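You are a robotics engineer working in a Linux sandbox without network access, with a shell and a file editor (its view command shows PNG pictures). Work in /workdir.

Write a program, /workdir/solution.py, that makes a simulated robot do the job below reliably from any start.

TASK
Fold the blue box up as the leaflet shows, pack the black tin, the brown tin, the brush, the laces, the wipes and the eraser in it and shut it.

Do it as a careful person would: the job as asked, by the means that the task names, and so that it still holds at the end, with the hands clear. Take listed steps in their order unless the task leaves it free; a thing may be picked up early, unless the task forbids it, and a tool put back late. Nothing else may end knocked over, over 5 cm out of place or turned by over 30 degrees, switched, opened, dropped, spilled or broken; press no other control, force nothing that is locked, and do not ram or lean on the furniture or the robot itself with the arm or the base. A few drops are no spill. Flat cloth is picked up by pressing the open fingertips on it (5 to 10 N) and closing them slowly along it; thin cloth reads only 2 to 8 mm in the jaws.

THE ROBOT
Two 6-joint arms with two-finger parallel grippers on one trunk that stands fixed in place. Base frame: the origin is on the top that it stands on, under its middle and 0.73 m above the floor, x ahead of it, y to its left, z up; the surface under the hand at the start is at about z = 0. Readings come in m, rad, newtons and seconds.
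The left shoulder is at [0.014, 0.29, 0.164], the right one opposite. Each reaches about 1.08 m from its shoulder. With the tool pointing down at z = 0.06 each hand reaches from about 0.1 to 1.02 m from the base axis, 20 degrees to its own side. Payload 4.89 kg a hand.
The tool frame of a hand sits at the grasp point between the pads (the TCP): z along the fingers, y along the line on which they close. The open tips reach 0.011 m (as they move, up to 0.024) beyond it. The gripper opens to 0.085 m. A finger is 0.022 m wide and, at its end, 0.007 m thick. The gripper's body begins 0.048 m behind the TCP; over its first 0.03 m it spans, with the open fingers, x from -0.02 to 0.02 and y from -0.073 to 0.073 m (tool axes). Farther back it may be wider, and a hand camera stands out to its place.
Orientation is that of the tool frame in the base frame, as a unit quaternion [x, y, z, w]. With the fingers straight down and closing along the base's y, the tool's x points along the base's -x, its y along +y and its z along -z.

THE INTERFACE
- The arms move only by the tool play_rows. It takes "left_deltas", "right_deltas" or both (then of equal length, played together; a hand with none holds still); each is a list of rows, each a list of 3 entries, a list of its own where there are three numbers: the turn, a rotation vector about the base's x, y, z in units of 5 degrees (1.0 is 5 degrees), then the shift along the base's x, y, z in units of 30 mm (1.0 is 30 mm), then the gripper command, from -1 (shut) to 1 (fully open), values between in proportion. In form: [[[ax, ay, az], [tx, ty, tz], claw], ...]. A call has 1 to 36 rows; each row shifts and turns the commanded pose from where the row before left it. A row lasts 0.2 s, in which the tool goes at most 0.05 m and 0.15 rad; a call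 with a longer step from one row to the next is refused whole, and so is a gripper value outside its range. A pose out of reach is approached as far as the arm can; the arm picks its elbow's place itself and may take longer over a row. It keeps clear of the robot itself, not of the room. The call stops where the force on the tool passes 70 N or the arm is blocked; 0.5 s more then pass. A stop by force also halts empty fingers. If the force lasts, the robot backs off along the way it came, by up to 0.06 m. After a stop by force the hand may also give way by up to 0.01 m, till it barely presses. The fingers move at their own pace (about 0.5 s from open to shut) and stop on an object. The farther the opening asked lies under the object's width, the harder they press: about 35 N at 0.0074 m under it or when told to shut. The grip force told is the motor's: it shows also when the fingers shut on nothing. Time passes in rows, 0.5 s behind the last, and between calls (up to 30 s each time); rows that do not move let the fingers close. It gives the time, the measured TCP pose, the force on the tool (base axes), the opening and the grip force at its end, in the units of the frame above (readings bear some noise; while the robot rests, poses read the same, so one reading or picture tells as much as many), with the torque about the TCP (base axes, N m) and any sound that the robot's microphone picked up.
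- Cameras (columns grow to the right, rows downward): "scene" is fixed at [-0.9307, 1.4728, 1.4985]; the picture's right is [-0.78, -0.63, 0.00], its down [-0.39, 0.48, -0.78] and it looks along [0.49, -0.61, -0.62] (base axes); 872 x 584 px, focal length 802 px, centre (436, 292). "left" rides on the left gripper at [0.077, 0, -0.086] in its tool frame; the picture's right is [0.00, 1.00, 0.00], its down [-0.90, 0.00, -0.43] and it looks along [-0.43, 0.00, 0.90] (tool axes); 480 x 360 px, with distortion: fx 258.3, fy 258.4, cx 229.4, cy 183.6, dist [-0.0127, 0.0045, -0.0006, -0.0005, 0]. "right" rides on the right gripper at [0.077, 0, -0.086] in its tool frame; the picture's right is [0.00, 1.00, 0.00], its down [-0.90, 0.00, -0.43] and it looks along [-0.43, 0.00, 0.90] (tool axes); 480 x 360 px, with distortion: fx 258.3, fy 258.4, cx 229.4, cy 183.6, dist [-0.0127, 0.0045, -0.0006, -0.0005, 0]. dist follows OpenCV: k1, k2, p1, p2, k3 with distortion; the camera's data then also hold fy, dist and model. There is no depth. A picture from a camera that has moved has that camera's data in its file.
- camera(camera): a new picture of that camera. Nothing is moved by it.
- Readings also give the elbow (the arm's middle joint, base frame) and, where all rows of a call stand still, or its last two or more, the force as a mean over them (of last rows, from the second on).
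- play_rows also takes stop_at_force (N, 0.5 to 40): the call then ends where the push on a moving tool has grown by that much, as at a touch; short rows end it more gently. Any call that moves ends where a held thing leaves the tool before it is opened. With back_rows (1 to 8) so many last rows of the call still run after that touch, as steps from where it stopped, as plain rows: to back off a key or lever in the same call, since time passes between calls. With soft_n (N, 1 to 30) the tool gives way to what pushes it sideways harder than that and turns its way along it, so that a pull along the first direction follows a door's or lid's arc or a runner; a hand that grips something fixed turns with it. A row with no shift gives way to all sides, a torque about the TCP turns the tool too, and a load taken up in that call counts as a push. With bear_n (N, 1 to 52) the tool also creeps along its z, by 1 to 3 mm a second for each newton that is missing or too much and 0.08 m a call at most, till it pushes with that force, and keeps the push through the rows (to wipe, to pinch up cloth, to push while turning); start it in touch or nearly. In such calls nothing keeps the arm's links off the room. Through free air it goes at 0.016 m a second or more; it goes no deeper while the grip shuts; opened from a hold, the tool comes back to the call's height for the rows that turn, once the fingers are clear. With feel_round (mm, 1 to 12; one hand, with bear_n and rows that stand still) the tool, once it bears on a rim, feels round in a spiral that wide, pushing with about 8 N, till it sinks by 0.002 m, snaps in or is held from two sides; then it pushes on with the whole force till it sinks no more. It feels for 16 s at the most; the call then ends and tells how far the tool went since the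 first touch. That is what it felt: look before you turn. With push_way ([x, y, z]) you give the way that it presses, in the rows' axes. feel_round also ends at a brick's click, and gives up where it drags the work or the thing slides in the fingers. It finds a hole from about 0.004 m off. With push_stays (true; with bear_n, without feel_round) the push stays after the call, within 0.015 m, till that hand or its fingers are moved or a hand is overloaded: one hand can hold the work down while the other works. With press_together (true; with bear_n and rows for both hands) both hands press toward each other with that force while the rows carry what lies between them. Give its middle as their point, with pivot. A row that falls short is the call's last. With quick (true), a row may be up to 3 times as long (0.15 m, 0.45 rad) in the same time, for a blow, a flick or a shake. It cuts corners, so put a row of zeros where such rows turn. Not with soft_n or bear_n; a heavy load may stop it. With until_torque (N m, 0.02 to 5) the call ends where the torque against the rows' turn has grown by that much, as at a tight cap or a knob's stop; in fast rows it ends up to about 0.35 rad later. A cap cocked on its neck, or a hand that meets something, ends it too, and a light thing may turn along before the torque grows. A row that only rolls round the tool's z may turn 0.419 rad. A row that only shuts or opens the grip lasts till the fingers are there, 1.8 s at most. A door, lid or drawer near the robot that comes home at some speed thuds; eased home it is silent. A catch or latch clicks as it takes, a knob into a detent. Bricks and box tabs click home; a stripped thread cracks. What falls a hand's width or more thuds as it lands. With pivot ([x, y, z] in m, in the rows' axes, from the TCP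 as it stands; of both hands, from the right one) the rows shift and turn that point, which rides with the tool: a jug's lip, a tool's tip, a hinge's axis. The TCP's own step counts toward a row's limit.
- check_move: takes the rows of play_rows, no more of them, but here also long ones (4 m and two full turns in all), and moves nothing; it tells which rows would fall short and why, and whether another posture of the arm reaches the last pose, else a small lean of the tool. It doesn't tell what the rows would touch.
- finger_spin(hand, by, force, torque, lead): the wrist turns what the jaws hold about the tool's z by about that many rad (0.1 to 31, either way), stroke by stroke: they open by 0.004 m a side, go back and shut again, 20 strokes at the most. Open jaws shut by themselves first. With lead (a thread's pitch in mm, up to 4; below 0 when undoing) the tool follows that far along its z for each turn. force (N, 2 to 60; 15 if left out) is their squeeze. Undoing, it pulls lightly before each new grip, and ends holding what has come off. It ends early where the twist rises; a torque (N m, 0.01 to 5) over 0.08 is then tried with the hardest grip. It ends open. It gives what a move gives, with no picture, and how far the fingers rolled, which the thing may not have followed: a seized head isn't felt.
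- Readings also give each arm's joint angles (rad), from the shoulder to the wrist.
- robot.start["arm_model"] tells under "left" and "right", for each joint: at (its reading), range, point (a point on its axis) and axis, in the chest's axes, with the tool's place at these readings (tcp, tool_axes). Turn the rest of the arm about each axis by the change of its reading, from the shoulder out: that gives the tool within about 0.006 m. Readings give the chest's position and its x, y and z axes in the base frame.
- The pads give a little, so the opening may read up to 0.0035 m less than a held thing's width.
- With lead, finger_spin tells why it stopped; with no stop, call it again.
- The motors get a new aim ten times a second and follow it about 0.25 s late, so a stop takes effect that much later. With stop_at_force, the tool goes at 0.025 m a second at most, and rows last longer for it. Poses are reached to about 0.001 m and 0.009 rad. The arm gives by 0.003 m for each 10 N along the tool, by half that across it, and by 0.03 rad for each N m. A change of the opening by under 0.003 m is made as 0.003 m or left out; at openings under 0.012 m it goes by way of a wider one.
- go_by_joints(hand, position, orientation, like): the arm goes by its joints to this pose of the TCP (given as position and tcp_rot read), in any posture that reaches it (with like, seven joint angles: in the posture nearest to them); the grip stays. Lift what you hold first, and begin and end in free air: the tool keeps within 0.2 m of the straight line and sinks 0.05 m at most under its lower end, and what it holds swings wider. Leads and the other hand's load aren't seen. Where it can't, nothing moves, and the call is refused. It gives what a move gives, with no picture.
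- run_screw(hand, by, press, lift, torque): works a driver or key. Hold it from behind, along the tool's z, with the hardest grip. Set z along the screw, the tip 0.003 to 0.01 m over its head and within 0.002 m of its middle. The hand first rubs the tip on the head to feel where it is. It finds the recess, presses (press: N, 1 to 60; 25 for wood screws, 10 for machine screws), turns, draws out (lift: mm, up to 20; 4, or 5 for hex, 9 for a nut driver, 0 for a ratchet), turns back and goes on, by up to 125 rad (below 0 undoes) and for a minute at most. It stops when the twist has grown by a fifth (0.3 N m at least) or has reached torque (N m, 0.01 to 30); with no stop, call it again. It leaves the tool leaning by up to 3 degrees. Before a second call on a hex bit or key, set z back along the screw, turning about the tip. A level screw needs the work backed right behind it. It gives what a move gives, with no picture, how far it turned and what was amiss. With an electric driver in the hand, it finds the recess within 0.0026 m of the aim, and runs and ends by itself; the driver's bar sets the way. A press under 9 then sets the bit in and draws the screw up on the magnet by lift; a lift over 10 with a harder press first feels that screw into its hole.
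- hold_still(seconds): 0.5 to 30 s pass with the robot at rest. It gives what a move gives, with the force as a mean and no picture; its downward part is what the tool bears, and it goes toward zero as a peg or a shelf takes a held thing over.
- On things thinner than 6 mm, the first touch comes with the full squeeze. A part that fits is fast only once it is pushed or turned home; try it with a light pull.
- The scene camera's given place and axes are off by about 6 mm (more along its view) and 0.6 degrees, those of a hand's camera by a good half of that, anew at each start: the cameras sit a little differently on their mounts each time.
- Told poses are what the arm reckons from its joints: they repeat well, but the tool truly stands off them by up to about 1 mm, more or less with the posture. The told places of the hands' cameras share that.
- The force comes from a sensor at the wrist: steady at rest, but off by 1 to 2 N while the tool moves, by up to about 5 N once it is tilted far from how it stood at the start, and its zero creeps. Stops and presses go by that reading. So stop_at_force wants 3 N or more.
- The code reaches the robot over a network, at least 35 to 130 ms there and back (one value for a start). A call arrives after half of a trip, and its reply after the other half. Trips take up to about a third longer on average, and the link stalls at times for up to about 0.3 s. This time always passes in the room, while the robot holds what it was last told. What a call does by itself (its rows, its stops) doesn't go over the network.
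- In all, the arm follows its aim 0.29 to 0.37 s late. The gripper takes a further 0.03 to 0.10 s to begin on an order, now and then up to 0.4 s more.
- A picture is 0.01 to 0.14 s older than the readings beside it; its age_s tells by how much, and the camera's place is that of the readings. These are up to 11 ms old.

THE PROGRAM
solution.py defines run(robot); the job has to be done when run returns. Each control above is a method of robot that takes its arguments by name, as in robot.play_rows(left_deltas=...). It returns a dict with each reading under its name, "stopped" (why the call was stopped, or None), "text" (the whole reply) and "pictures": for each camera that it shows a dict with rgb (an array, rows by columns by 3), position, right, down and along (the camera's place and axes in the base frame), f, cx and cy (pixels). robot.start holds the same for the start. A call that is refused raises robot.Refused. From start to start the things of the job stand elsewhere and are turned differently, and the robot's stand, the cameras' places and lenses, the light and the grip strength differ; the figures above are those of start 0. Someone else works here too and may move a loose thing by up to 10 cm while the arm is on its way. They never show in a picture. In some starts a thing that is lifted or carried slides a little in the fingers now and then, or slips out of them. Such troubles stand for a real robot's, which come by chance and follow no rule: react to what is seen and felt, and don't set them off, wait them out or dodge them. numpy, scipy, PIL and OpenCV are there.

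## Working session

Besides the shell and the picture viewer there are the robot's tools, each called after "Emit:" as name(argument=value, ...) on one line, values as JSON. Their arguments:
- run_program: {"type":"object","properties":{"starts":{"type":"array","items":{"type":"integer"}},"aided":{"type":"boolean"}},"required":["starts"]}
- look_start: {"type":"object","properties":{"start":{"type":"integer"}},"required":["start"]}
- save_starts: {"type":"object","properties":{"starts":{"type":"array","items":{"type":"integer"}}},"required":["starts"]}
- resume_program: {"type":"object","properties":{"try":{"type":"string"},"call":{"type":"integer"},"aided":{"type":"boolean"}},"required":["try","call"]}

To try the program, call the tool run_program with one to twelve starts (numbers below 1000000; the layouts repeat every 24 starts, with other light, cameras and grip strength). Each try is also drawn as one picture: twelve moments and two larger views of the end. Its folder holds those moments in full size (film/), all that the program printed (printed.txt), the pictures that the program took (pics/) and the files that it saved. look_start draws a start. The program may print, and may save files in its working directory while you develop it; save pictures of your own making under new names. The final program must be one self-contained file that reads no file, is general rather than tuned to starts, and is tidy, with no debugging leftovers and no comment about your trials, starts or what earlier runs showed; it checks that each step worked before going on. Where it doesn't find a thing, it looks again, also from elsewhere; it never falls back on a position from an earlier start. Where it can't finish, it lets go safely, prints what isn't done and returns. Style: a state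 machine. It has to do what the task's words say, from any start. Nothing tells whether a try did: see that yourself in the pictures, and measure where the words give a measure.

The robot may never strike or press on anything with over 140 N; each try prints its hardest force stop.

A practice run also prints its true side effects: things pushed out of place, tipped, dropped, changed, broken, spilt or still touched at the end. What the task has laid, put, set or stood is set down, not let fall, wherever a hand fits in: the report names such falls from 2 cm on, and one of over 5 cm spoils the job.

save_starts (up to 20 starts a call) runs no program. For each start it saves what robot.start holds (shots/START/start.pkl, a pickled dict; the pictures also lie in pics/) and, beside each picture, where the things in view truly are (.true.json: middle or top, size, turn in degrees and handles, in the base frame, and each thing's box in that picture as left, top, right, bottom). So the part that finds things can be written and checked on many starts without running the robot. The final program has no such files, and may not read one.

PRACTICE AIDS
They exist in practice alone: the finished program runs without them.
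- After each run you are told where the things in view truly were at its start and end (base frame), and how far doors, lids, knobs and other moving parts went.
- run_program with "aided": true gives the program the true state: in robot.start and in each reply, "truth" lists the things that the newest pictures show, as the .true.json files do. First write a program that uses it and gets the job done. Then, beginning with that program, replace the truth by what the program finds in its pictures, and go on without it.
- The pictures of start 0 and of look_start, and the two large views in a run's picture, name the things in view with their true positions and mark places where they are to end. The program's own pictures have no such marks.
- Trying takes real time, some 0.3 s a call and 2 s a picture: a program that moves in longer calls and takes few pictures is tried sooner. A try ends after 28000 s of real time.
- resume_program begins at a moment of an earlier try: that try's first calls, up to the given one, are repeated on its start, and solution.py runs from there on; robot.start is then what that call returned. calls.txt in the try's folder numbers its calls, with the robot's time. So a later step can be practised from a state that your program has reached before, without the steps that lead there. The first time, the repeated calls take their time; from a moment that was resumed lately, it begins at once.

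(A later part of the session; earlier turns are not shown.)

```bash
cd /workdir && cat src/e_sight.py dev/dbg.py dev/s2.py dev/data.py dev/build.py dev/fake.py
```

```text
# ---------------------------------------------------------------------------------------------
# Sight, with the two hand cameras.

def robot_balls(aim, hand):
    """Balls that cover what a hand's camera can see of the robot."""
    pose = aim[hand]
    half = pose.width / 2
    finger = [(s * (half + 0.006), h, 0.0135) for s in (-1, 1) for h in (0.001, 0.01, 0.02, 0.032, 0.044)]
    finger += [(s * (a * half + b), h, r) for s in (-1, 1) for a, b, h, r in (
        (0.9, 0.018, 0.052, 0.018), (0.7, 0.032, 0.064, 0.019), (0.5, 0.043, 0.075, 0.02), (0.3, 0.052, 0.087, 0.022),
        (0.3, 0.016, 0.07, 0.02))]
    own = [(*(pose.tcp + pose.axes @ (0, y, pose.lever[2] - h)), r) for y, h, r in finger]
    fixed = [(ARM_BASE[0], s * ARM_BASE[1], z, r) for s in (-1, 1)
             for z, r in ((0.0, 0.079), (0.04, 0.075), (0.1, 0.07), (0.16, 0.07))]
    fixed += [(0, 0, 0.02, 0.056), (0, 0, 0.06, 0.04)] + [(x, 0, 0.1, 0.036) for x in np.arange(-0.11, 0.06, 0.027)]
    fixed += [(0, 0, z, 0.021) for z in np.arange(0.12, 0.5, 0.025)]
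    arms = [arm_balls(h, aim[h])[0] + (0, 0, 0, 0.017) for h in "AB"]
    return np.concatenate([own, fixed, hand_balls(aim[other(hand)]), arms[0][:16], arms[1][:16],
                           arms["AB".index(other(hand))][16:]])


class View:
    """A picture, and the place that it was taken from.

    mount is the camera's error on its mount: a shift (m) and a turn (degrees) in its own axes.
    """

    def __init__(self, picture, mirror, hand, mount, balls):
        self.hand, self.mount = hand, mount
        self.rgb = cv2.GaussianBlur(np.asarray(picture["rgb"], np.float32), (0, 0), 0.6)
        self.position = mirror @ picture["position"]
        self.axes = mirror @ np.array([picture["right"], picture["down"], picture["along"]]).T
        self.focal = np.array([picture["f"], picture.get("fy", picture["f"])])
        self.centre = np.array([picture["cx"], picture["cy"]])
        self.dist = picture.get("dist", np.zeros(5))
        self.clear = self.unhidden(balls)

    def unhidden(self, balls):
        rows, columns = self.rgb.shape[:2]
        pixels = np.stack(np.meshgrid(np.arange(1, columns, 3), np.arange(1, rows, 3)), axis=-1)
        rays = np.concatenate([(pixels - self.centre) / self.focal, np.ones((*pixels.shape[:2], 1))], axis=-1)
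        rays /= np.linalg.norm(rays, axis=-1, keepdims=True)
        centres = (balls[:, :3] - self.position) @ self.axes
        tangents = np.sqrt(np.maximum((centres ** 2).sum(axis=1) - balls[:, 3] ** 2, 1e-9))
        clear = (rays @ centres.T < tangents).all(axis=-1).astype(np.float32)
        clear = cv2.resize(clear, (columns, rows), interpolation=cv2.INTER_NEAREST)
        return cv2.erode(clear, np.ones((5, 5)), borderValue=0)

    def project(self, points):
        """Pixels of points; those behind the camera come to lie far outside the picture."""
        local = ((points - self.position) @ self.axes - self.mount[:3]) @ rotation(self.mount[3:])
        depth = np.maximum(local[..., 2], 1e-3)
        x, y = local[..., 0] / depth, local[..., 1] / depth
        k1, k2, p1, p2, k3 = self.dist
        r2 = np.minimum(x * x + y * y, 1.6)
        gain = 1 + r2 * (k1 + r2 * (k2 + r2 * k3))
        near = r2 < 1.6
        u = x * gain + near * (2 * p1 * x * y + p2 * (r2 + 2 * x * x))
        v = y * gain + near * (2 * p2 * x * y + p1 * (r2 + 2 * y * y))
        return np.clip(np.stack([u, v], axis=-1) * self.focal + self.centre, -2e4, 2e4)

    def cast(self, points, z=0.0):
        """Where points seem to lie on a level plane."""
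        rays = points - self.position
        return self.position + rays * ((z - self.position[2]) / np.minimum(rays[..., 2:], -0.02))

    @cached_property
    def blue(self):
        """From 0 to 1: how much each pixel looks like the box's card."""
        red, green, blue = cv2.split(self.rgb)
        return ramp((blue - red) / (blue + red + 12), 0.08, 0.2) * ramp((blue - green) / (blue + green + 12), 0.03, 0.09)


def ramp(value, low, high):
    return np.clip((value - low) / (high - low), 0, 1).astype(np.float32)


def sample(image, pixels):
    """An image's values at pixels (any shape with a last axis of two); 0 outside."""
    grid = np.asarray(pixels, np.float32)
    values = cv2.remap(image, grid if grid.ndim == 3 else grid[:, None], None, cv2.INTER_LINEAR)
    return values if grid.ndim == 3 else values[:, 0]


class Grid:
    """Square cells over a part of the table: x down the rows, y along the columns."""

    def __init__(self, low, high, cell):
        self.low, self.cell = np.array(low), cell
        self.xy = np.stack(np.meshgrid(*(np.arange(a, b, cell) for a, b in zip(low, high)), indexing="ij"), axis=-1)

    def points(self, z):
        return np.concatenate([self.xy, np.full((*self.xy.shape[:2], 1), z)], axis=-1)

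    def stamp(self, polygons, radius):
        """A square image, of a radius in m, of polygons given about its middle."""
        half = math.ceil(radius / self.cell)
        image = np.zeros((2 * half + 1, 2 * half + 1), np.uint8)
        for polygon in polygons:
            cv2.fillPoly(image, [np.int32(np.round((np.array(polygon)[:, 1::-1] / self.cell + half) * 16))], 1, shift=4)
        return image.astype(np.float32)

    def peak(self, score):
        index = np.unravel_index(np.argmax(score), score.shape)
        return float(score[index]), self.xy[index]


def match(image, stamp):
    return cv2.filter2D(image, -1, stamp, borderType=cv2.BORDER_CONSTANT)


def find_carton(views, carton, turns, reach):
    """Roughly where the box lies, within a reach of the given one and turned by one of the turns."""
    middle = np.array([carton.place.x, carton.place.y])
    grid = Grid(middle - reach - 0.42, middle + reach + 0.42, 0.006)
    signs = []
    for view in views:
        pixels = view.project(grid.points(CARD))
        signs.append((2 * sample(view.blue, pixels) - 1) * sample(view.clear, pixels))
    within = np.abs(grid.xy - middle).max(axis=-1) <= reach
    best = (-np.inf, None)
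    for by in turns:
        turned = carton.moved(replace(carton.place, yaw=carton.place.yaw + by))
        score = 0.0
        for view, sign in zip(views, signs):
            shape = grid.stamp([view.cast(turned.corners(name), CARD)[:, :2] - middle for name in PANELS], 0.42)
            score = score + match(sign, 2 * shape - cv2.dilate(shape, np.ones((9, 9))))
        value, (x, y) = grid.peak(np.where(within, score, -np.inf))
        best = max(best, (value, Place(x, y, turned.place.yaw)), key=lambda pair: pair[0])
    return carton.moved(best[1])


def silhouette(view, carton):
    """An image of the card's faces as a camera should see them, and each panel's face height."""
    image = np.zeros(view.clear.shape, np.uint8)
    faces = {}
    for name, (axes, origin) in carton.frames.items():
        faces[name] = CARD if (view.position - origin) @ axes[:, 2] > 0 else 0.0
        for z in {faces[name], CARD / 2}:
            cv2.fillPoly(image, [np.int32(np.round(view.project(carton.corners(name, z)) * 16))], 1, shift=4)
    return image.astype(np.float32), faces


def outline_marks(name, spacing=0.005):
    """Points along a panel's outline in its flat coordinates, and the outward normals there."""
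    outline = np.array(PANELS[name].outline)
    following = np.roll(outline, -1, axis=0)
    sense = np.sign((outline[:, 0] * following[:, 1] - outline[:, 1] * following[:, 0]).sum())
    marks = []
    for a, b in zip(outline, following):
        length = np.linalg.norm(b - a)
        if length > 0.012:
            normal = sense * np.array([b[1] - a[1], a[0] - b[0]]) / length
            marks += [(*(a + (b - a) * t / length), *normal)
                      for t in np.linspace(0.004, length - 0.004, round(length / spacing))]
    return np.array(marks)


MARKS = {name: outline_marks(name) for name in PANELS}


def mark_pixels(view, carton, faces, shift=(0.0, 0.0)):
    """Pixels of all outline marks, shifted along their normals and their tangents."""
    points = []
    for name, marks in MARKS.items():
        axes, origin = carton.frames[name]
        flat = marks[:, :2] + shift[0] * marks[:, 2:] + shift[1] * marks[:, :1:-1] * (-1, 1)
        points.append(np.c_[flat, np.full(len(flat), faces[name])] @ axes.T + origin)
    return view.project(np.concatenate(points))


def card_edges(view, carton, search):
    """Where the card's edge is seen, within search pixels of the marks on its silhouette.

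    Gives the panels' faces, and for the marks: which were looked for, which were found, the edge's
    pixels and its normals.
    """
    image, faces = silhouette(view, carton)
    pixels = mark_pixels(view, carton, faces)
    tangents = mark_pixels(view, carton, faces, (0.0, 0.001)) - pixels
    normals = tangents[:, ::-1] * (1, -1) / (np.linalg.norm(tangents, axis=1, keepdims=True) + 1e-9)
    normals *= np.sign(((mark_pixels(view, carton, faces, (0.001, 0.0)) - pixels) * normals).sum(axis=1))[:, None]
    offsets = np.arange(-search - 3, search + 3.1, 0.5)
    lines = pixels[:, None] + offsets[:, None] * normals[:, None]
    model = sample(image, lines)
    sought = ((sample(view.clear, lines).min(axis=1) > 0.5) & (model[:, (offsets > 2.4) & (offsets < 6)].max(axis=1) < 0.5)
              & (model[:, (offsets < -0.9) & (offsets > -4)].min(axis=1) > 0.5))
    tint, blue = sample(view.rgb[..., 2] - view.rgb[..., 0], lines), sample(view.blue, lines)
    fall = tint[:, 4:-8] - tint[:, 8:-4]
    edge = (blue[:, 2:-10] > 0.6) & (blue[:, 10:-2] < 0.3)
    at = np.clip(np.argmax(fall * edge / (1 + np.abs(offsets[6:-6]) / (2 * search)), axis=1), 1, fall.shape[1] - 2)
    every = np.arange(len(at))
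    before, top, after = fall[every, at - 1], fall[every, at], fall[every, at + 1]
    fine = np.clip(0.5 * (before - after) / np.minimum(before - 2 * top + after, -1e-3), -1, 1)
    found = sought & edge[every, at] & (top > 12)
    return faces, sought, found, pixels + (offsets[6 + at] + 0.5 * fine)[:, None] * normals, normals


def fit_carton(views, carton, loose=(), calibrate=False):
    """Fit the box's place, the loose panels' angles and, if asked, the cameras' mounts to the views.

    Gives the box and the share of its outline that is seen where it should be.
    """
    mounts = list({view.hand: view.mount for view in views}.values()) if calibrate else []
    start = np.r_[carton.place.x, carton.place.y, carton.place.yaw, [carton.angle(name) for name in loose],
                  *mounts]
    spread = np.r_[0.03, 0.03, 10.0, [3.0] * len(loose), ([0.003] * 3 + [0.35] * 3) * len(mounts)]

    def apply(values):
        for mount, part in zip(mounts, values[3 + len(loose):].reshape(-1, 6)):
            mount[:] = part
        return carton.moved(Place(*values[:3])).bent(dict(zip(loose, values[3:])))

    values = start.copy()
    for search in (12, 8, 5, 3, 3):
        edges = [card_edges(view, apply(values), search) for view in views]

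        def misses(trial):
            model = apply(trial)
            return np.concatenate([((mark_pixels(view, model, faces) - seen) * normals).sum(axis=1)[found]
                                   for view, (faces, _, found, seen, normals) in zip(views, edges)])

        miss = misses(values)
        slopes = np.array([(misses(values + 0.01 * row) - miss) / 0.01 for row in np.diag(spread)]).T
        step = np.zeros(len(values))
        for scale in np.geomspace(search, max(0.5, search / 6), 5):
            weights = 0.5 / (1 + ((miss + slopes @ step) / scale) ** 2) ** 2
            step = -np.linalg.solve(slopes.T * weights @ slopes + np.eye(len(values)),
                                    slopes.T * weights @ miss + (values - start) / spread)
        values = values + step * spread
    fitting = (np.abs(misses(values)) < 1.5).sum()
    return apply(values), fitting / max(40, sum(sought.sum() for _, sought, *_ in edges))

# ---------------------------------------------------------------- dev helpers
import pickle
np.set_printoptions(precision=4,suppress=True,linewidth=200)
SHORT={'front wall':'FW','back wall':'BW','wall top':'WT','inner wall':'IW','lid':'LID','lid flap':'FLAP','left lid wing':'LW','right lid wing':'RW'}
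def things(rig,reply=None):
    t=(reply or rig.reply).get('truth') or []
    rig.T=getattr(rig,'T',{})
    t=[x for x in t if x['name']!='leaflet' or abs(x['centre'][1])<.6]
    for x in t: rig.T[x['name']]=x
    return {x['name']:x for x in t}
def snap(rig,*cams,save=None):
    T={}
    for c in cams or ('scene',):
        c=rig.side.get(c,c); r=rig.robot.camera(camera=c); T.update(things(rig,r))
        if save: pickle.dump((dict(r['pictures'][c]),r.get('truth')),open(save+'_'+c+'.pkl','wb'))
    return T
def angs(T):
    b=T.get('blue box')
    return ('box %s %s %s '%(b['centre'],b['yaw'],b['tilt']) if b else '')+' '.join('%s:%g'%(SHORT.get(n[9:],''.join(k[0] for k in n[9:].split()).upper()),t['now']) for n,t in sorted(T.items()) if 'now' in t and n.startswith('blue') and abs(t['now'])>0.5)
def see(rig,*cams): print('   ',angs(snap(rig,*cams)))
def truebox(rig):
    b=rig.T['blue box']; m=rig.mirror[1,1]
    return Place(b['centre'][0],b['centre'][1]*m,wrap(b['yaw'] if m>0 else 180-b['yaw']))
def show(rig,box,tag,hands='AB'):
    snd=[l for l in rig.reply['text'].split('\n') if 'sound' in l or 'click' in l or 'hear' in l or 'short' in l]
    print(tag,*['%s %s F%s w%.4f'%(h,np.round(box.local(rig.measured(h).point)*1000,1),np.round(turn(-box.yaw)@rig.force(h),1),rig.opening(h)) for h in hands],snd or '','|',angs(things(rig)))

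TN={'first tin':'black tin','second tin':'brown tin'}
def trueitems(rig):
    m=rig.mirror[1,1]; out={}
    for n in KINDS:
        t=rig.T.get(TN.get(n,n))
        if t: out[n]=Place(t['centre'][0],t['centre'][1]*m,0.0 if 'tin' in n else wrap(t['yaw']*m,180))
    return out
def trueleaflet(rig):
    t=rig.T.get('leaflet'); m=rig.mirror[1,1]
    if not t: return None
    p=Place(t['centre'][0],t['centre'][1]*m,wrap((t['yaw']+90)*m)); q=p.at(-0.0965,0)
    return Place(q[0],q[1],p.yaw)
VIEWS=[('A',(.13,.2),-90,.40,10),('B',(.2,-.15),90,.42,10),('A',(.27,.17),-180,.44,5),('B',(.25,-.38),90,.46,20),('A',None,0,0,0),('B',(.15,.1),0,.42,25),('B',(.2,.05),180,.40,0)]
def run(robot):
    cell=Cell(robot); rig=cell.rig; out=[]
    def shoot(h,tag):
        r=robot.camera(camera=rig.side[h]); q=rig.reply
        out.append(dict(tag=tag,hand=h,side=rig.side[h],pic=dict(r['pictures'][rig.side[h]]),truth=r.get('truth'),pos=q[rig.side[h]+'_position'],rot=q[rig.side[h]+'_tcp_rot'],width=q[rig.side[h]+'_grip_width'])); things(rig,r)
    things(rig)
    rig.go(**{h:rig.aim[h].at_height(0.38) for h in 'AB'})
    rig.go(A=sighting('A',(.22,.2),0,.52,22),B=sighting('B',(.22,-.2),0,.52,22),rest=1)
    for h in 'AB': shoot(h,'first')
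    rig.set_sides(rig.T['blue box']['centre'][1]<0); rig.aim={h:p.opened(0) for h,p in rig.aim.items()}
    try:
        cell.room=Room(trueleaflet(rig),Carton(truebox(rig)),{})
        for h,t,yaw,z,tilt in VIEWS:
            if t is None: cell.travel(h,Pose((.33,.42,.32),-45)); continue
            cell.travel(h,sighting(h,t,yaw,z,tilt)); shoot(h,'survey')
        cell.room=Room(trueleaflet(rig),Carton(truebox(rig)),trueitems(rig))
        for n,p in cell.room.items.items():
            g,gap=best_of(grasps(KINDS[n]),lambda g,f:g.gap(cell.room.without(n),p,f),0.008)
            if gap<0.006: print(n,p,g.twist,g.lean,'gap',gap); continue
            cell.travel('B',g.pose(p).backed(HOVER)); shoot('B',n)
        if LEAF and cell.room.leaflet:
            l=cell.room.leaflet; p=Pose(l.at(0.05,-0.1,0.12),90)
            cell.travel('B',p)
            try: rig.go(B=p.at_height(0.04),guard=4)
            except Trouble as e: print(e)
            print(rig.measured('B').point,l.local(rig.measured('B').point),rig.force('B')); rig.go(B=p)
    except Trouble as e: print('TROUBLE',e,rig.aim)
    pickle.dump((out,rig.T),open('survey.pkl','wb'))
LEAF=0
import glob,pickle,numpy as np
def survey(s):
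    f=[f for f in glob.glob('/workdir/runs/05[234]_start%d/survey.pkl'%s)][0]
    return pickle.load(open(f,'rb'))
class R:
    def __init__(s,T):
        s.T=T; s.mirror=np.diag([1,-1. if T['blue box']['centre'][1]<0 else 1,1])
def views(S,s,mounts=None):
    """rebuild the survey's views (poses of the other hand are tracked roughly)"""
    from scipy.spatial.transform import Rotation
    out,T=survey(s); r=R(T); m=r.mirror
    mounts=mounts or {h:np.zeros(6) for h in 'AB'}
    def pose(o,hand):
        ax=m@Rotation.from_quat(o['rot']).as_matrix()@m; back=-ax[:,2]; lv=np.hypot(*back[:2])
        lean=np.array([back[0],back[1],0])*np.degrees(np.arctan2(lv,back[2]))/max(lv,1e-9)
        fl=S.Pose((0,0,0),0,lean).axes.T@ax
        p=S.Pose((0,0,0),-np.degrees(np.arctan2(fl[1,0],fl[0,0])),lean,min(.085,o['width']))
        return p.but(point=m@o['pos']+ax@p.lever)
    hand=lambda o:'A' if (o['side']=='left')==(m[1,1]>0) else 'B'
    aim={hand(o):pose(o,hand(o)) for o in out[:2]}; vs=[]
    for i,o in enumerate(out):
        h=hand(o); aim[h]=pose(o,h)
        if i==6: aim['A']=S.Pose((.33,.42,.32),-45)
        v=S.View(o['pic'],m,h,mounts[h],S.robot_balls(aim,h)); v.tag=o['tag']; vs.append(v)
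    return vs,r,mounts
import glob,sys,types
def load(*extra):
    src=''.join(open(f).read() for f in sorted(glob.glob('/workdir/src/*.py')))+''.join(open('/workdir/dev/'+e).read() for e in extra)
    open('/tmp/built.py','w').write(src)
    m=types.ModuleType('sol'); sys.modules['sol']=m; exec(compile(src,'/tmp/built.py','exec'),m.__dict__); return m
if __name__=='__main__':
    load(*sys.argv[1:]); open('/workdir/solution.py','w').write(open('/tmp/built.py').read())
import numpy as np
from scipy.spatial.transform import Rotation as R
class Fake:
    """kinematic stand-in"""
    class Refused(Exception): pass
    def __init__(s,T):
        s.T=T; s.p={'left':np.array([.5,.15,.3]),'right':np.array([.49,-.27,.3])}; s.r={k:R.from_quat([0,1,0,0]) for k in s.p}; s.w={k:.085 for k in s.p}; s.yaw={k:0. for k in s.p}; s.n=0; s.calls=0
        s.start=s.rep()
    def rep(s):
        d=dict(stopped=None,text='',truth=s.T,heard='')
        for k in s.p:
            d.update({k+'_position':s.p[k].copy(),k+'_tcp_rot':s.r[k].as_quat(),k+'_grip_width':s.w[k],k+'_contact_force':np.zeros(3),k+'_joint angles':[0,0,0,0,0,0,s.yaw[k]*(1 if k=='left' else -1)]})
        return d
    def play_rows(s,left_deltas=None,right_deltas=None,**kw):
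        s.calls+=1; s.n+=len(left_deltas or right_deltas)
        for k,rows in(('left',left_deltas),('right',right_deltas)):
            for a,t,c in rows or []:
                assert np.linalg.norm(a)*5<=8.594 and np.linalg.norm(t)*.03<=.05,(a,t)
                s.p[k]=s.p[k]+np.array(t)*.03; s.r[k]=R.from_rotvec(np.array(a)*5,degrees=True)*s.r[k]; s.w[k]=(c+1)/2*.085; s.yaw[k]+=np.radians(a[2]*5)*(-1 if k=='left' else 1)*(-1 if k=='left' else 1)*(1)
        return s.rep()
    def check_move(s,**k): return dict(text='every row is in reach')
    def hold_still(s,seconds): return s.rep()
    def camera(s,camera): return dict(pictures={camera:{}},truth=s.T)
```

```bash
cd /workdir/dev && for f in f1.py e21.py e22.py e27.py e28.py e29.py e30.py e33.py; do echo "#### $f"; cat $f; done
```

```text
#### f1.py
arc=lambda r,a:(r*math.cos(math.radians(a)),r*math.sin(math.radians(a)))
def flap(box,hinge,out,yaw):
    o=box.way(out); H=box.at(*hinge,0)
    return lambda u,h,lean=-3:Pose(H+o*u+UP*h,box.yaw+yaw,o*lean,0,(-FINGER_HALF,0))
def hold(rig,h,hp):
    rig.go(**{h:[hp.at_height(0.12),hp.at_height(0.015)]}); rig.sync(h)
    rig.go(**{h:hp.at_height(-0.005)},step=0.006)
def free(rig,h,z=0.12): rig.go(**{h:rig.aim[h].at_height(z)})
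def lift(rig,box,push,pp,L,over=0.006,top=40):
    P=lambda p,**k:rig.go(**{push:p},**k)
    P([pp(L+0.008,0.12),pp(L+0.006,0.008)]); rig.sync(push)
    P(pp(L+0.006,-0.001),step=0.005,rest=2); show(rig,box,'down')
    P([pp(L-0.002,-0.0015),pp(L-over,-0.002)],step=0.004); show(rig,box,'press')
    r=L-over
    P([pp(arc(r,a)[0],arc(r,a)[1]-0.002*(1-a/top)) for a in range(5,top+1,5)],step=0.01); show(rig,box,'lift')
    rig.wait(2)
    P([pp(L+0.006,arc(L,top)[1]),pp(L+0.006,0.005)],step=0.01); show(rig,box,'rest',push)
def crease(rig,box,push,pp,L,top):
    P=lambda p,**k:rig.go(**{push:p},**k)
    P([pp(arc(L,a)[0]+0.0015,max(0.005,arc(L,a)[1]-0.014),0) for a in range(20,81,10)],step=0.01)
    way=[pp(arc(L-0.014,a)[0]+arc(0.0015,a)[1],arc(L-0.014,a)[1]-arc(0.0015,a)[0]+0.0015,0) for a in np.linspace(90,top,6)]
    P(way,step=0.01); show(rig,box,'top'); rig.wait(8)
    P(way[::-1]+[pp(0.025,L-0.01,0),pp(0.025,0.12,0)],step=0.02); show(rig,box,'done','')
def side(rig,box,sx,push,h):
    pp=flap(box,(sx*0.1065,0),0 if sx>0 else 180,{'A':-180,'B':180}[push] if sx>0 else 0)
    hold(rig,h,Pose(box.at(-sx*0.05,0,0),box.yaw+({'A':-180,'B':180}[h] if sx<0 else 0),box.way(0)*-sx*10,0.06))
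    lift(rig,box,push,pp,0.0535); crease(rig,box,push,pp,0.0535,138); free(rig,h)
def pinch(rig,box,h,sx,y,lean=14):
    sy=1 if h=='A' else -1
    p=Pose(box.at(sx*(0.1065+0.03*0.14),y,0.03),box.yaw-90*sy,box.way(0)*8*sx+box.way(90)*lean*sy,0.04)
    rig.go(**{h:[p.at_height(0.12),p.shifted(-p.axes[:,2]*0.04)]}); rig.sync(h)
    rig.go(**{h:p.shifted(p.axes[:,2]*-0.0015)},step=0.015)
    rig.go(**{h:rig.aim[h].like(p.but(width=0))},rest=2); show(rig,box,'pinch',h)
    return p
def unpinch(rig,h,p):
    rig.go(**{h:rig.aim[h].like(p)},rest=1)
    q=rig.aim[h].shifted(-p.axes[:,2]*0.04)
    rig.go(**{h:[q,q.at_height(0.12)]})
def ear(rig,box,sx,sy,top=152):
    h='A' if sy>0 else 'B'; o='B' if sy>0 else 'A'
    def at(a,gap=0.0,r=0.036):
        c,s=arc(1,a); d=np.array([-sx*s,sy*c]); n=np.array([sx*c,sy*s])
        q=np.array([sx*0.111,sy*0.0835])+r*d+n*(0.0015+gap+0.013*abs(c)+0.011*abs(s))
        return Pose(box.at(*q,0.028),box.yaw-90*sy,box.way(90)*(-12*max(0,a-60)/90 if h=='B' else 0))
    P=lambda p,**k:rig.go(**{h:p},**k)
    rig.go(**{h:at(0,0.012).at_height(0.12),o:Pose(box.at(sx*0.11,-sy*0.06,0.12),box.yaw+90*sy,width=0.04)})
    p=pinch(rig,box,o,sx,-sy*0.055,0 if o=='A' else 12)
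    P([at(0,0.012)]); rig.sync(h)
    P([at(a) for a in range(0,31,15)],step=0.012,rest=2); show(rig,box,'ear30',h)
    P([at(a) for a in range(45,91,15)],step=0.012,rest=2); show(rig,box,'ear90',h)
    P([at(a) for a in np.linspace(100,top,5)],step=0.012); rig.wait(8); show(rig,box,'ear top')
    P([at(a) for a in np.linspace(top,75,5)]+[at(75).at_height(0.12)],step=0.02)
    unpinch(rig,o,p); see(rig)
def drag(rig,box,goal,h,sx,y):
    p=pinch(rig,box,h,sx,y,0)
    q=rig.aim[h]; d=goal.yaw-box.yaw
    rig.go(**{h:q.but(point=goal.at(*box.local(q.point)),yaw=q.yaw+d,lean=turn(d)@q.lean)},step=0.015,swing=3)
    unpinch(rig,h,p); snap(rig); print('dragged',truebox(rig),goal)
def roll(rig,box,X=0.0):
    P=lambda p,**k:rig.go(B=p,**k)
    # point = inner pad's face at the tip
    q=lambda y,z,w=0.05:Pose(box.at(X,y,z),box.yaw,(0,0,0),w,(0,w/2))
    P([q(-0.165,0.15),q(-0.165,0.085)]); rig.sync('B')
    P(q(-0.10,0.088),step=0.01,rest=1); show(rig,box,'up','B')
    for y,z in((-0.075,0.088),(-0.055,0.075),(-0.047,0.062),(-0.046,0.05),(-0.046,0.04),(-0.046,0.03)):
        P(q(y,z),step=0.006,rest=1); show(rig,box,(y,z),'B')
    for w in (0.04,0.03,0.022,0.016,0.01):
        P(Pose(box.at(X,-0.0895 if w>0.01 else -0.088,0.024),box.yaw,(0,0,0),w,(0,-w/2)),step=0.004,rest=2); show(rig,box,w,'B')
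    see(rig,'scene','B','A')
def crease2(rig,box,push,pp,L,top):
    P=lambda p,**k:rig.go(**{push:p},**k)
    P([pp(arc(L,a)[0]+0.0015,max(0.005,arc(L,a)[1]-0.014),0) for a in range(20,81,10)],step=0.01)
    way=[pp(arc(L-0.012,a)[0]+arc(0.0015,a)[1],arc(L-0.012,a)[1]-arc(0.0015,a)[0]+0.0015,0) for a in np.linspace(90,top,7)]
    P(way,step=0.01); show(rig,box,'top'); rig.wait(8)
    P(way[::-1]+[pp(0.025,L-0.01,0),pp(0.025,0.12,0)],step=0.02); show(rig,box,'done','')
def lift2(rig,box,push,pp,L,over=0.006,top=40):
    P=lambda p,**k:rig.go(**{push:p},**k)
    P([pp(L+0.006,0.1),pp(L+0.006,0.008)]); rig.sync(push)
    P(pp(L+0.006,-0.002),step=0.005,rest=1); z=rig.measured(push).point[2]; show(rig,box,'down')
    P([pp(L+0.006,z+0.0002),pp(L-over,z+0.0002)],step=0.003); show(rig,box,'press')
    r=L-over
    P([pp(arc(r,a)[0],arc(r,a)[1]+z-0.001) for a in range(5,top+1,5)],step=0.01); show(rig,box,'lift')
    rig.wait(2)
    P([pp(L+0.006,arc(L,top)[1]),pp(L+0.006,0.005)],step=0.01); show(rig,box,'rest',push)
#### e21.py
def run(robot):
    rig=Rig(robot,True); snap(rig); box=truebox(rig)
    rig.go(A=Pose((0.25,0.12,0.12),-90),B=Pose((0.2,-0.08,0.15),90))
    hold(rig,'A',Pose(box.at(-0.02,0.045,0),box.yaw-90,box.way(90)*10,0.03)); see(rig)
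    pp=flap(box,(-0.02,-0.1395),-90,90); L=0.057; over=0.004
    P=lambda p,**k:rig.go(B=p,**k)
    P([pp(L+0.008,0.12),pp(L+0.006,0.008)]); rig.sync('B')
    P(pp(L+0.006,-0.001),step=0.005,rest=2); show(rig,box,'down')
    P([pp(L-0.002,-0.001),pp(L-over,-0.0015)],step=0.004); show(rig,box,'press','B')
    r=L-over
    for a in range(10,51,10):
        P([pp(arc(r,b)[0],arc(r,b)[1]-0.0015) for b in (a-5,a)],step=0.01); show(rig,box,a,'B')
    rig.wait(3)
    P([pp(L+0.006,0.04),pp(L+0.006,0.003)],step=0.01); show(rig,box,'rest','B')
    for lo,hi in((20,51),(60,71),(80,91)):
        P([pp(arc(L,a)[0]+0.0015,max(0.003,arc(L,a)[1]-0.014),0) for a in range(lo,hi,10)],step=0.01); show(rig,box,hi,'B')
    P(pp(-0.01,0.04,0),step=0.01); rig.wait(5); show(rig,box,'over','B')
    P([pp(0.06,0.04,0),pp(0.06,0.12,0)],step=0.02); see(rig,'scene','B')
#### e22.py
def run(robot):
    rig=Rig(robot,True); snap(rig); box=truebox(rig)
    P=lambda p,**k:rig.go(B=p,**k)
    rig.go(A=rig.aim['A'].at_height(0.02)); 
    hold(rig,'A',Pose(box.at(-0.02,0.045,0),box.yaw-90,box.way(90)*10,0.03))
    g=lambda y,z,w,lean=0:Pose(box.at(-0.02,y,z),box.yaw,box.way(90)*lean,w)
    P([g(-0.147,0.12,0.075),g(-0.147,0.07,0.075)]); rig.sync('B')
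    P(g(-0.146,0.029,0.075),step=0.015); P(rig.aim['B'].like(g(0,0,0)),rest=2); show(rig,box,'pinch','B')
    z0=rig.aim['B'].point[2]-0.0595*math.sin(math.radians(3))
    for lo in (10,40,70):
        P([g(-0.0865-arc(0.0595,a)[0],z0+arc(0.0595,a)[1],0) for a in (lo,lo+10,lo+20)],step=0.01); show(rig,box,lo+20)
    rig.wait(8); show(rig,box,'dwell'); see(rig)
    P(rig.aim['B'].like(g(0,0,0.075)),rest=2); P(rig.aim['B'].at_height(0.15)); see(rig,'scene','B')
#### e27.py
def chain(rig):
    T=rig.T; a=0; p=np.array([-0.0865,0.0015]); out=[]
    for n,L in (('front wall',0.053),('wall top',0.007),('inner wall',0.05)):
        a+=T['blue box '+n]['now']; p=p+np.array([-arc(L,a)[0],arc(L,a)[1]]); out.append(np.round(p*1000,1))
    print('      chain',*out,'dir %.0f'%a)
def run(robot):
    rig=Rig(robot,True); snap(rig); box=truebox(rig)
    rig.go(A=rig.aim['A'].at_height(0.02)); 
    hold(rig,'A',Pose(box.at(0,0.05,0),box.yaw-90,box.way(90)*14,0.03))
    X=0; W=0.03
    P=lambda p,**k:rig.go(B=p,**k)
    q=lambda y,z,w=W:Pose(box.at(X,y,z),box.yaw,(0,0,0),w,(0,w/2))
    P([q(-0.165,0.15),q(-0.165,0.085)]); rig.sync('B')
    P([q(-0.10,0.088),q(-0.075,0.088),q(-0.064,0.078),q(-0.061,0.066)],step=0.008,rest=1); show(rig,box,'up','B')
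    for y,z in((-0.061,0.05),(-0.061,0.04),(-0.061,0.032)):
        P(q(y,z),step=0.005,rest=2); show(rig,box,(y,z),'B'); chain(rig)
    for w,z in ((0.026,0.03),(0.022,0.028),(0.018,0.026),(0.014,0.024),(0.010,0.022),(0,0.022)):
        P(Pose(box.at(X,-0.0895 if w>0.01 else -0.083-w/2,z),box.yaw,(0,0,0),w,(0,-w/2)),step=0.004,rest=3); show(rig,box,w,'B'); chain(rig)
    see(rig,'scene','B')
#### e28.py
def chain(rig):
    T=rig.T; a=0; p=np.array([-0.0865,0.0015]); out=[]
    for n,L in (('front wall',0.053),('wall top',0.007),('inner wall',0.05)):
        a+=T['blue box '+n]['now']; p=p+np.array([-arc(L,a)[0],arc(L,a)[1]]); out.append(np.round(p*1000,1))
    print('      chain',*out,'dir %.0f'%a)
def run(robot):
    rig=Rig(robot,True); snap(rig); box=truebox(rig)
    rig.aim['B']=Pose(box.at(0,-0.083,0.022),box.yaw,(0,0,0),0)
    rig.go(A=rig.aim['A'].at_height(0.12)); show(rig,box,'A up')
    for z in (0.017,0.012,0.007):
        rig.go(B=rig.aim['B'].at_height(z),step=0.002,rest=2); show(rig,box,z,'B'); chain(rig)
    rig.go(B=rig.aim['B'].like(rig.aim['B'].but(width=0.009)),rest=2)
    rig.go(B=rig.aim['B'].at_height(0.02),step=0.004,rest=2);show(rig,box,'loose','B'); chain(rig)
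    p=lambda z:Pose(box.at(0.075,-0.083,z),box.yaw-180,box.way(0)*20,0)
    rig.go(A=[Pose(box.at(0.13,0.06,0.12),box.yaw-180),p(0.10),p(0.066)]); rig.sync('A')
    for z in (0.058,0.054,0.05,0.046,0.042):
        rig.go(A=p(z),step=0.003,rest=2); show(rig,box,z); chain(rig)
    rig.go(A=p(0.12)); show(rig,box,'off'); chain(rig)
    rig.go(B=rig.aim['B'].like(rig.aim['B'].but(width=0.03)),rest=2); rig.go(B=rig.aim['B'].at_height(0.13))
    see(rig,'scene','B')
#### e29.py
def run(robot):
    rig=Rig(robot,True); snap(rig); box=truebox(rig)
    p=lambda z,x=0.075,y=-0.083:Pose(box.at(x,y,z),box.yaw-180,box.way(0)*20,0)
    rig.aim['A']=p(0.05)
    rig.go(A=p(0.046),step=0.003,rest=2); print(rig.reply['text']); print([k for k in rig.reply])
    rig.go(A=p(0.12))
    rig.go(B=rig.aim['B'].like(rig.aim['B'].but(width=0.03)),rest=2); rig.go(B=[rig.aim['B'].at_height(0.13),Pose((0.25,-0.25,0.15),90)])
    for x in (-0.06,0.0):
        q=lambda z:Pose(box.at(x,-0.076,z),box.yaw-180,(0,0,0),0)
        rig.go(A=[q(0.1),q(0.065)]); rig.sync('A')
        for z in (0.05,0.044,0.04):
            rig.go(A=q(z),step=0.003,rest=2); show(rig,box,z,'A')
        rig.go(A=q(0.1)); show(rig,box,'off','')
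#### e30.py
def crease2(rig,box,push,pp,L,top):
    P=lambda p,**k:rig.go(**{push:p},**k)
    P([pp(arc(L,a)[0]+0.0015,max(0.005,arc(L,a)[1]-0.014),0) for a in range(20,81,10)],step=0.01)
    way=[pp(arc(L-0.012,a)[0]+arc(0.0015,a)[1],arc(L-0.012,a)[1]-arc(0.0015,a)[0]+0.0015,0) for a in np.linspace(90,top,7)]
    P(way,step=0.01); show(rig,box,'top'); rig.wait(8)
    P(way[::-1]+[pp(0.025,L-0.01,0),pp(0.025,0.12,0)],step=0.02); show(rig,box,'done','')
def run(robot):
    rig=Rig(robot,True); snap(rig); box=truebox(rig)
    rig.go(A=[rig.aim['A'].at_height(0.13),Pose((0.27,0.17,0.13),-90)])
    p=Pose(box.at(0,-0.083,0.03),box.yaw,width=0.04)
    rig.go(B=[p.at_height(0.13),p.at_height(0.07)]); rig.sync('B'); rig.go(B=p,step=0.015); rig.go(B=rig.aim['B'].like(p.but(width=0)),rest=2)
    goal=Place(0.25,-0.03,0); q=rig.aim['B']
    rig.go(B=q.but(point=goal.at(*box.local(q.point)),yaw=0),step=0.015); rig.go(B=rig.aim['B'].like(p),rest=1); rig.go(B=rig.aim['B'].at_height(0.13))
    snap(rig); box=truebox(rig); print(box)
    # far wing: pusher A, holder B
    rig.go(A=Pose(box.at(0.16,0.22,0.13),-180))
    hold(rig,'B',Pose(box.at(-0.04,0.19,0),box.yaw,box.way(0)*-10,0.06)); see(rig)
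    pp=flap(box,(0.1016,0.235),0,-180)
    lift(rig,box,'A',pp,0.0444); crease2(rig,box,'A',pp,0.0444,160); free(rig,'B'); see(rig)
    # near wing: pusher A, holder B
    rig.go(B=Pose(box.at(0.05,0.05,0.13),90)); rig.go(A=Pose(box.at(-0.12,0.21,0.13),0)); rig.go(B=Pose(box.at(0.04,0.19,0.13),180))
    hold(rig,'B',Pose(box.at(0.04,0.19,0),box.yaw+180,box.way(0)*10,0.06)); see(rig)
    pp=flap(box,(-0.1016,0.205),180,0)
    lift(rig,box,'A',pp,0.0444); crease2(rig,box,'A',pp,0.0444,160); free(rig,'B'); see(rig)
#### e33.py
def carry(rig,box,name,x,y,long,W,H):
    t=rig.T[name]; c=rig.mirror@t['centre']; th=t['yaw']*rig.mirror[1,1]
    yaw=0 if 'tin' in name else wrap(th+(90 if long else 0)-20,180)+20
    z=H-0.012
    p=Pose((c[0],c[1],z),yaw,width=min(OPEN,W+0.024))
    rig.go(B=[p.at_height(0.1),p.at_height(0.04)]); rig.sync('B')
    g=p.but(width=W-0.006); rig.go(B=g.like(p),step=0.015); rig.go(B=g,rest=3); w=rig.opening('B')
    q=g.but(point=box.at(x,y,z+0.0035),yaw=box.yaw+(90 if long else 0))
    rig.go(B=[g.at_height(0.09),q.at_height(0.09),q.at_height(0.04)],carrying=True); rig.sync('B'); rig.go(B=q,step=0.01,carrying=True)
    f=rig.force('B'); rig.go(B=q.like(q.but(width=W+0.005)),rest=2); rig.go(B=rig.aim['B'].at_height(0.1)); snap(rig,'B')
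    print(name,w,rig.read('B','grip_force'),f,np.round(box.local(rig.mirror@rig.T[name]['centre'])*1000),rig.T[name]['yaw'])
def run(robot):
    rig=Rig(robot,True); snap(rig); box=truebox(rig)
    rig.go(A=Pose((0.3,0.25,0.15),-90)); rig.go(B=Pose((0.28,-0.1,0.15),90)); snap(rig,'B','scene')
    for a in (('black tin',0.009,0.012,0,0.052,0.021),('eraser',0.013,0.059,1,0.052,0.018),('brown tin',0.065,0.026,0,0.052,0.021),('wipes',-0.057,0.033,0,0.044,0.02),('brush',-0.045,-0.035,0,0.032,0.023)):
        carry(rig,box,*a)
    p=Pose(box.at(0.04,-0.083,0.035),box.yaw,width=0.03)
    rig.go(B=[p.at_height(0.13),p.at_height(0.07)]); rig.sync('B'); rig.go(B=p,step=0.015); rig.go(B=rig.aim['B'].like(p.but(width=0)),rest=2)
    goal=Place(0.22,-0.13,0); q=rig.aim['B']
    rig.go(B=q.but(point=goal.at(*box.local(q.point)),yaw=0),step=0.015); rig.go(B=rig.aim['B'].like(p),rest=1); rig.go(B=rig.aim['B'].at_height(0.13))
    snap(rig); box=truebox(rig); print(box)
    rig.go(B=Pose(box.at(0.0,0.12,0.13),90)); rig.go(A=Pose(box.at(0.04,0.33,0.13),-90))
    hp=Pose(box.at(0.0,0.175,0),box.yaw+90,box.way(90)*-10,0.06)
    hold(rig,'B',hp); rig.go(B=hp.at_height(-0.008)); see(rig)
    pp=flap(box,(0.03,0.303),90,-90)
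    lift(rig,box,'A',pp,0.046); crease2(rig,box,'A',pp,0.046,166); free(rig,'B'); see(rig)
```

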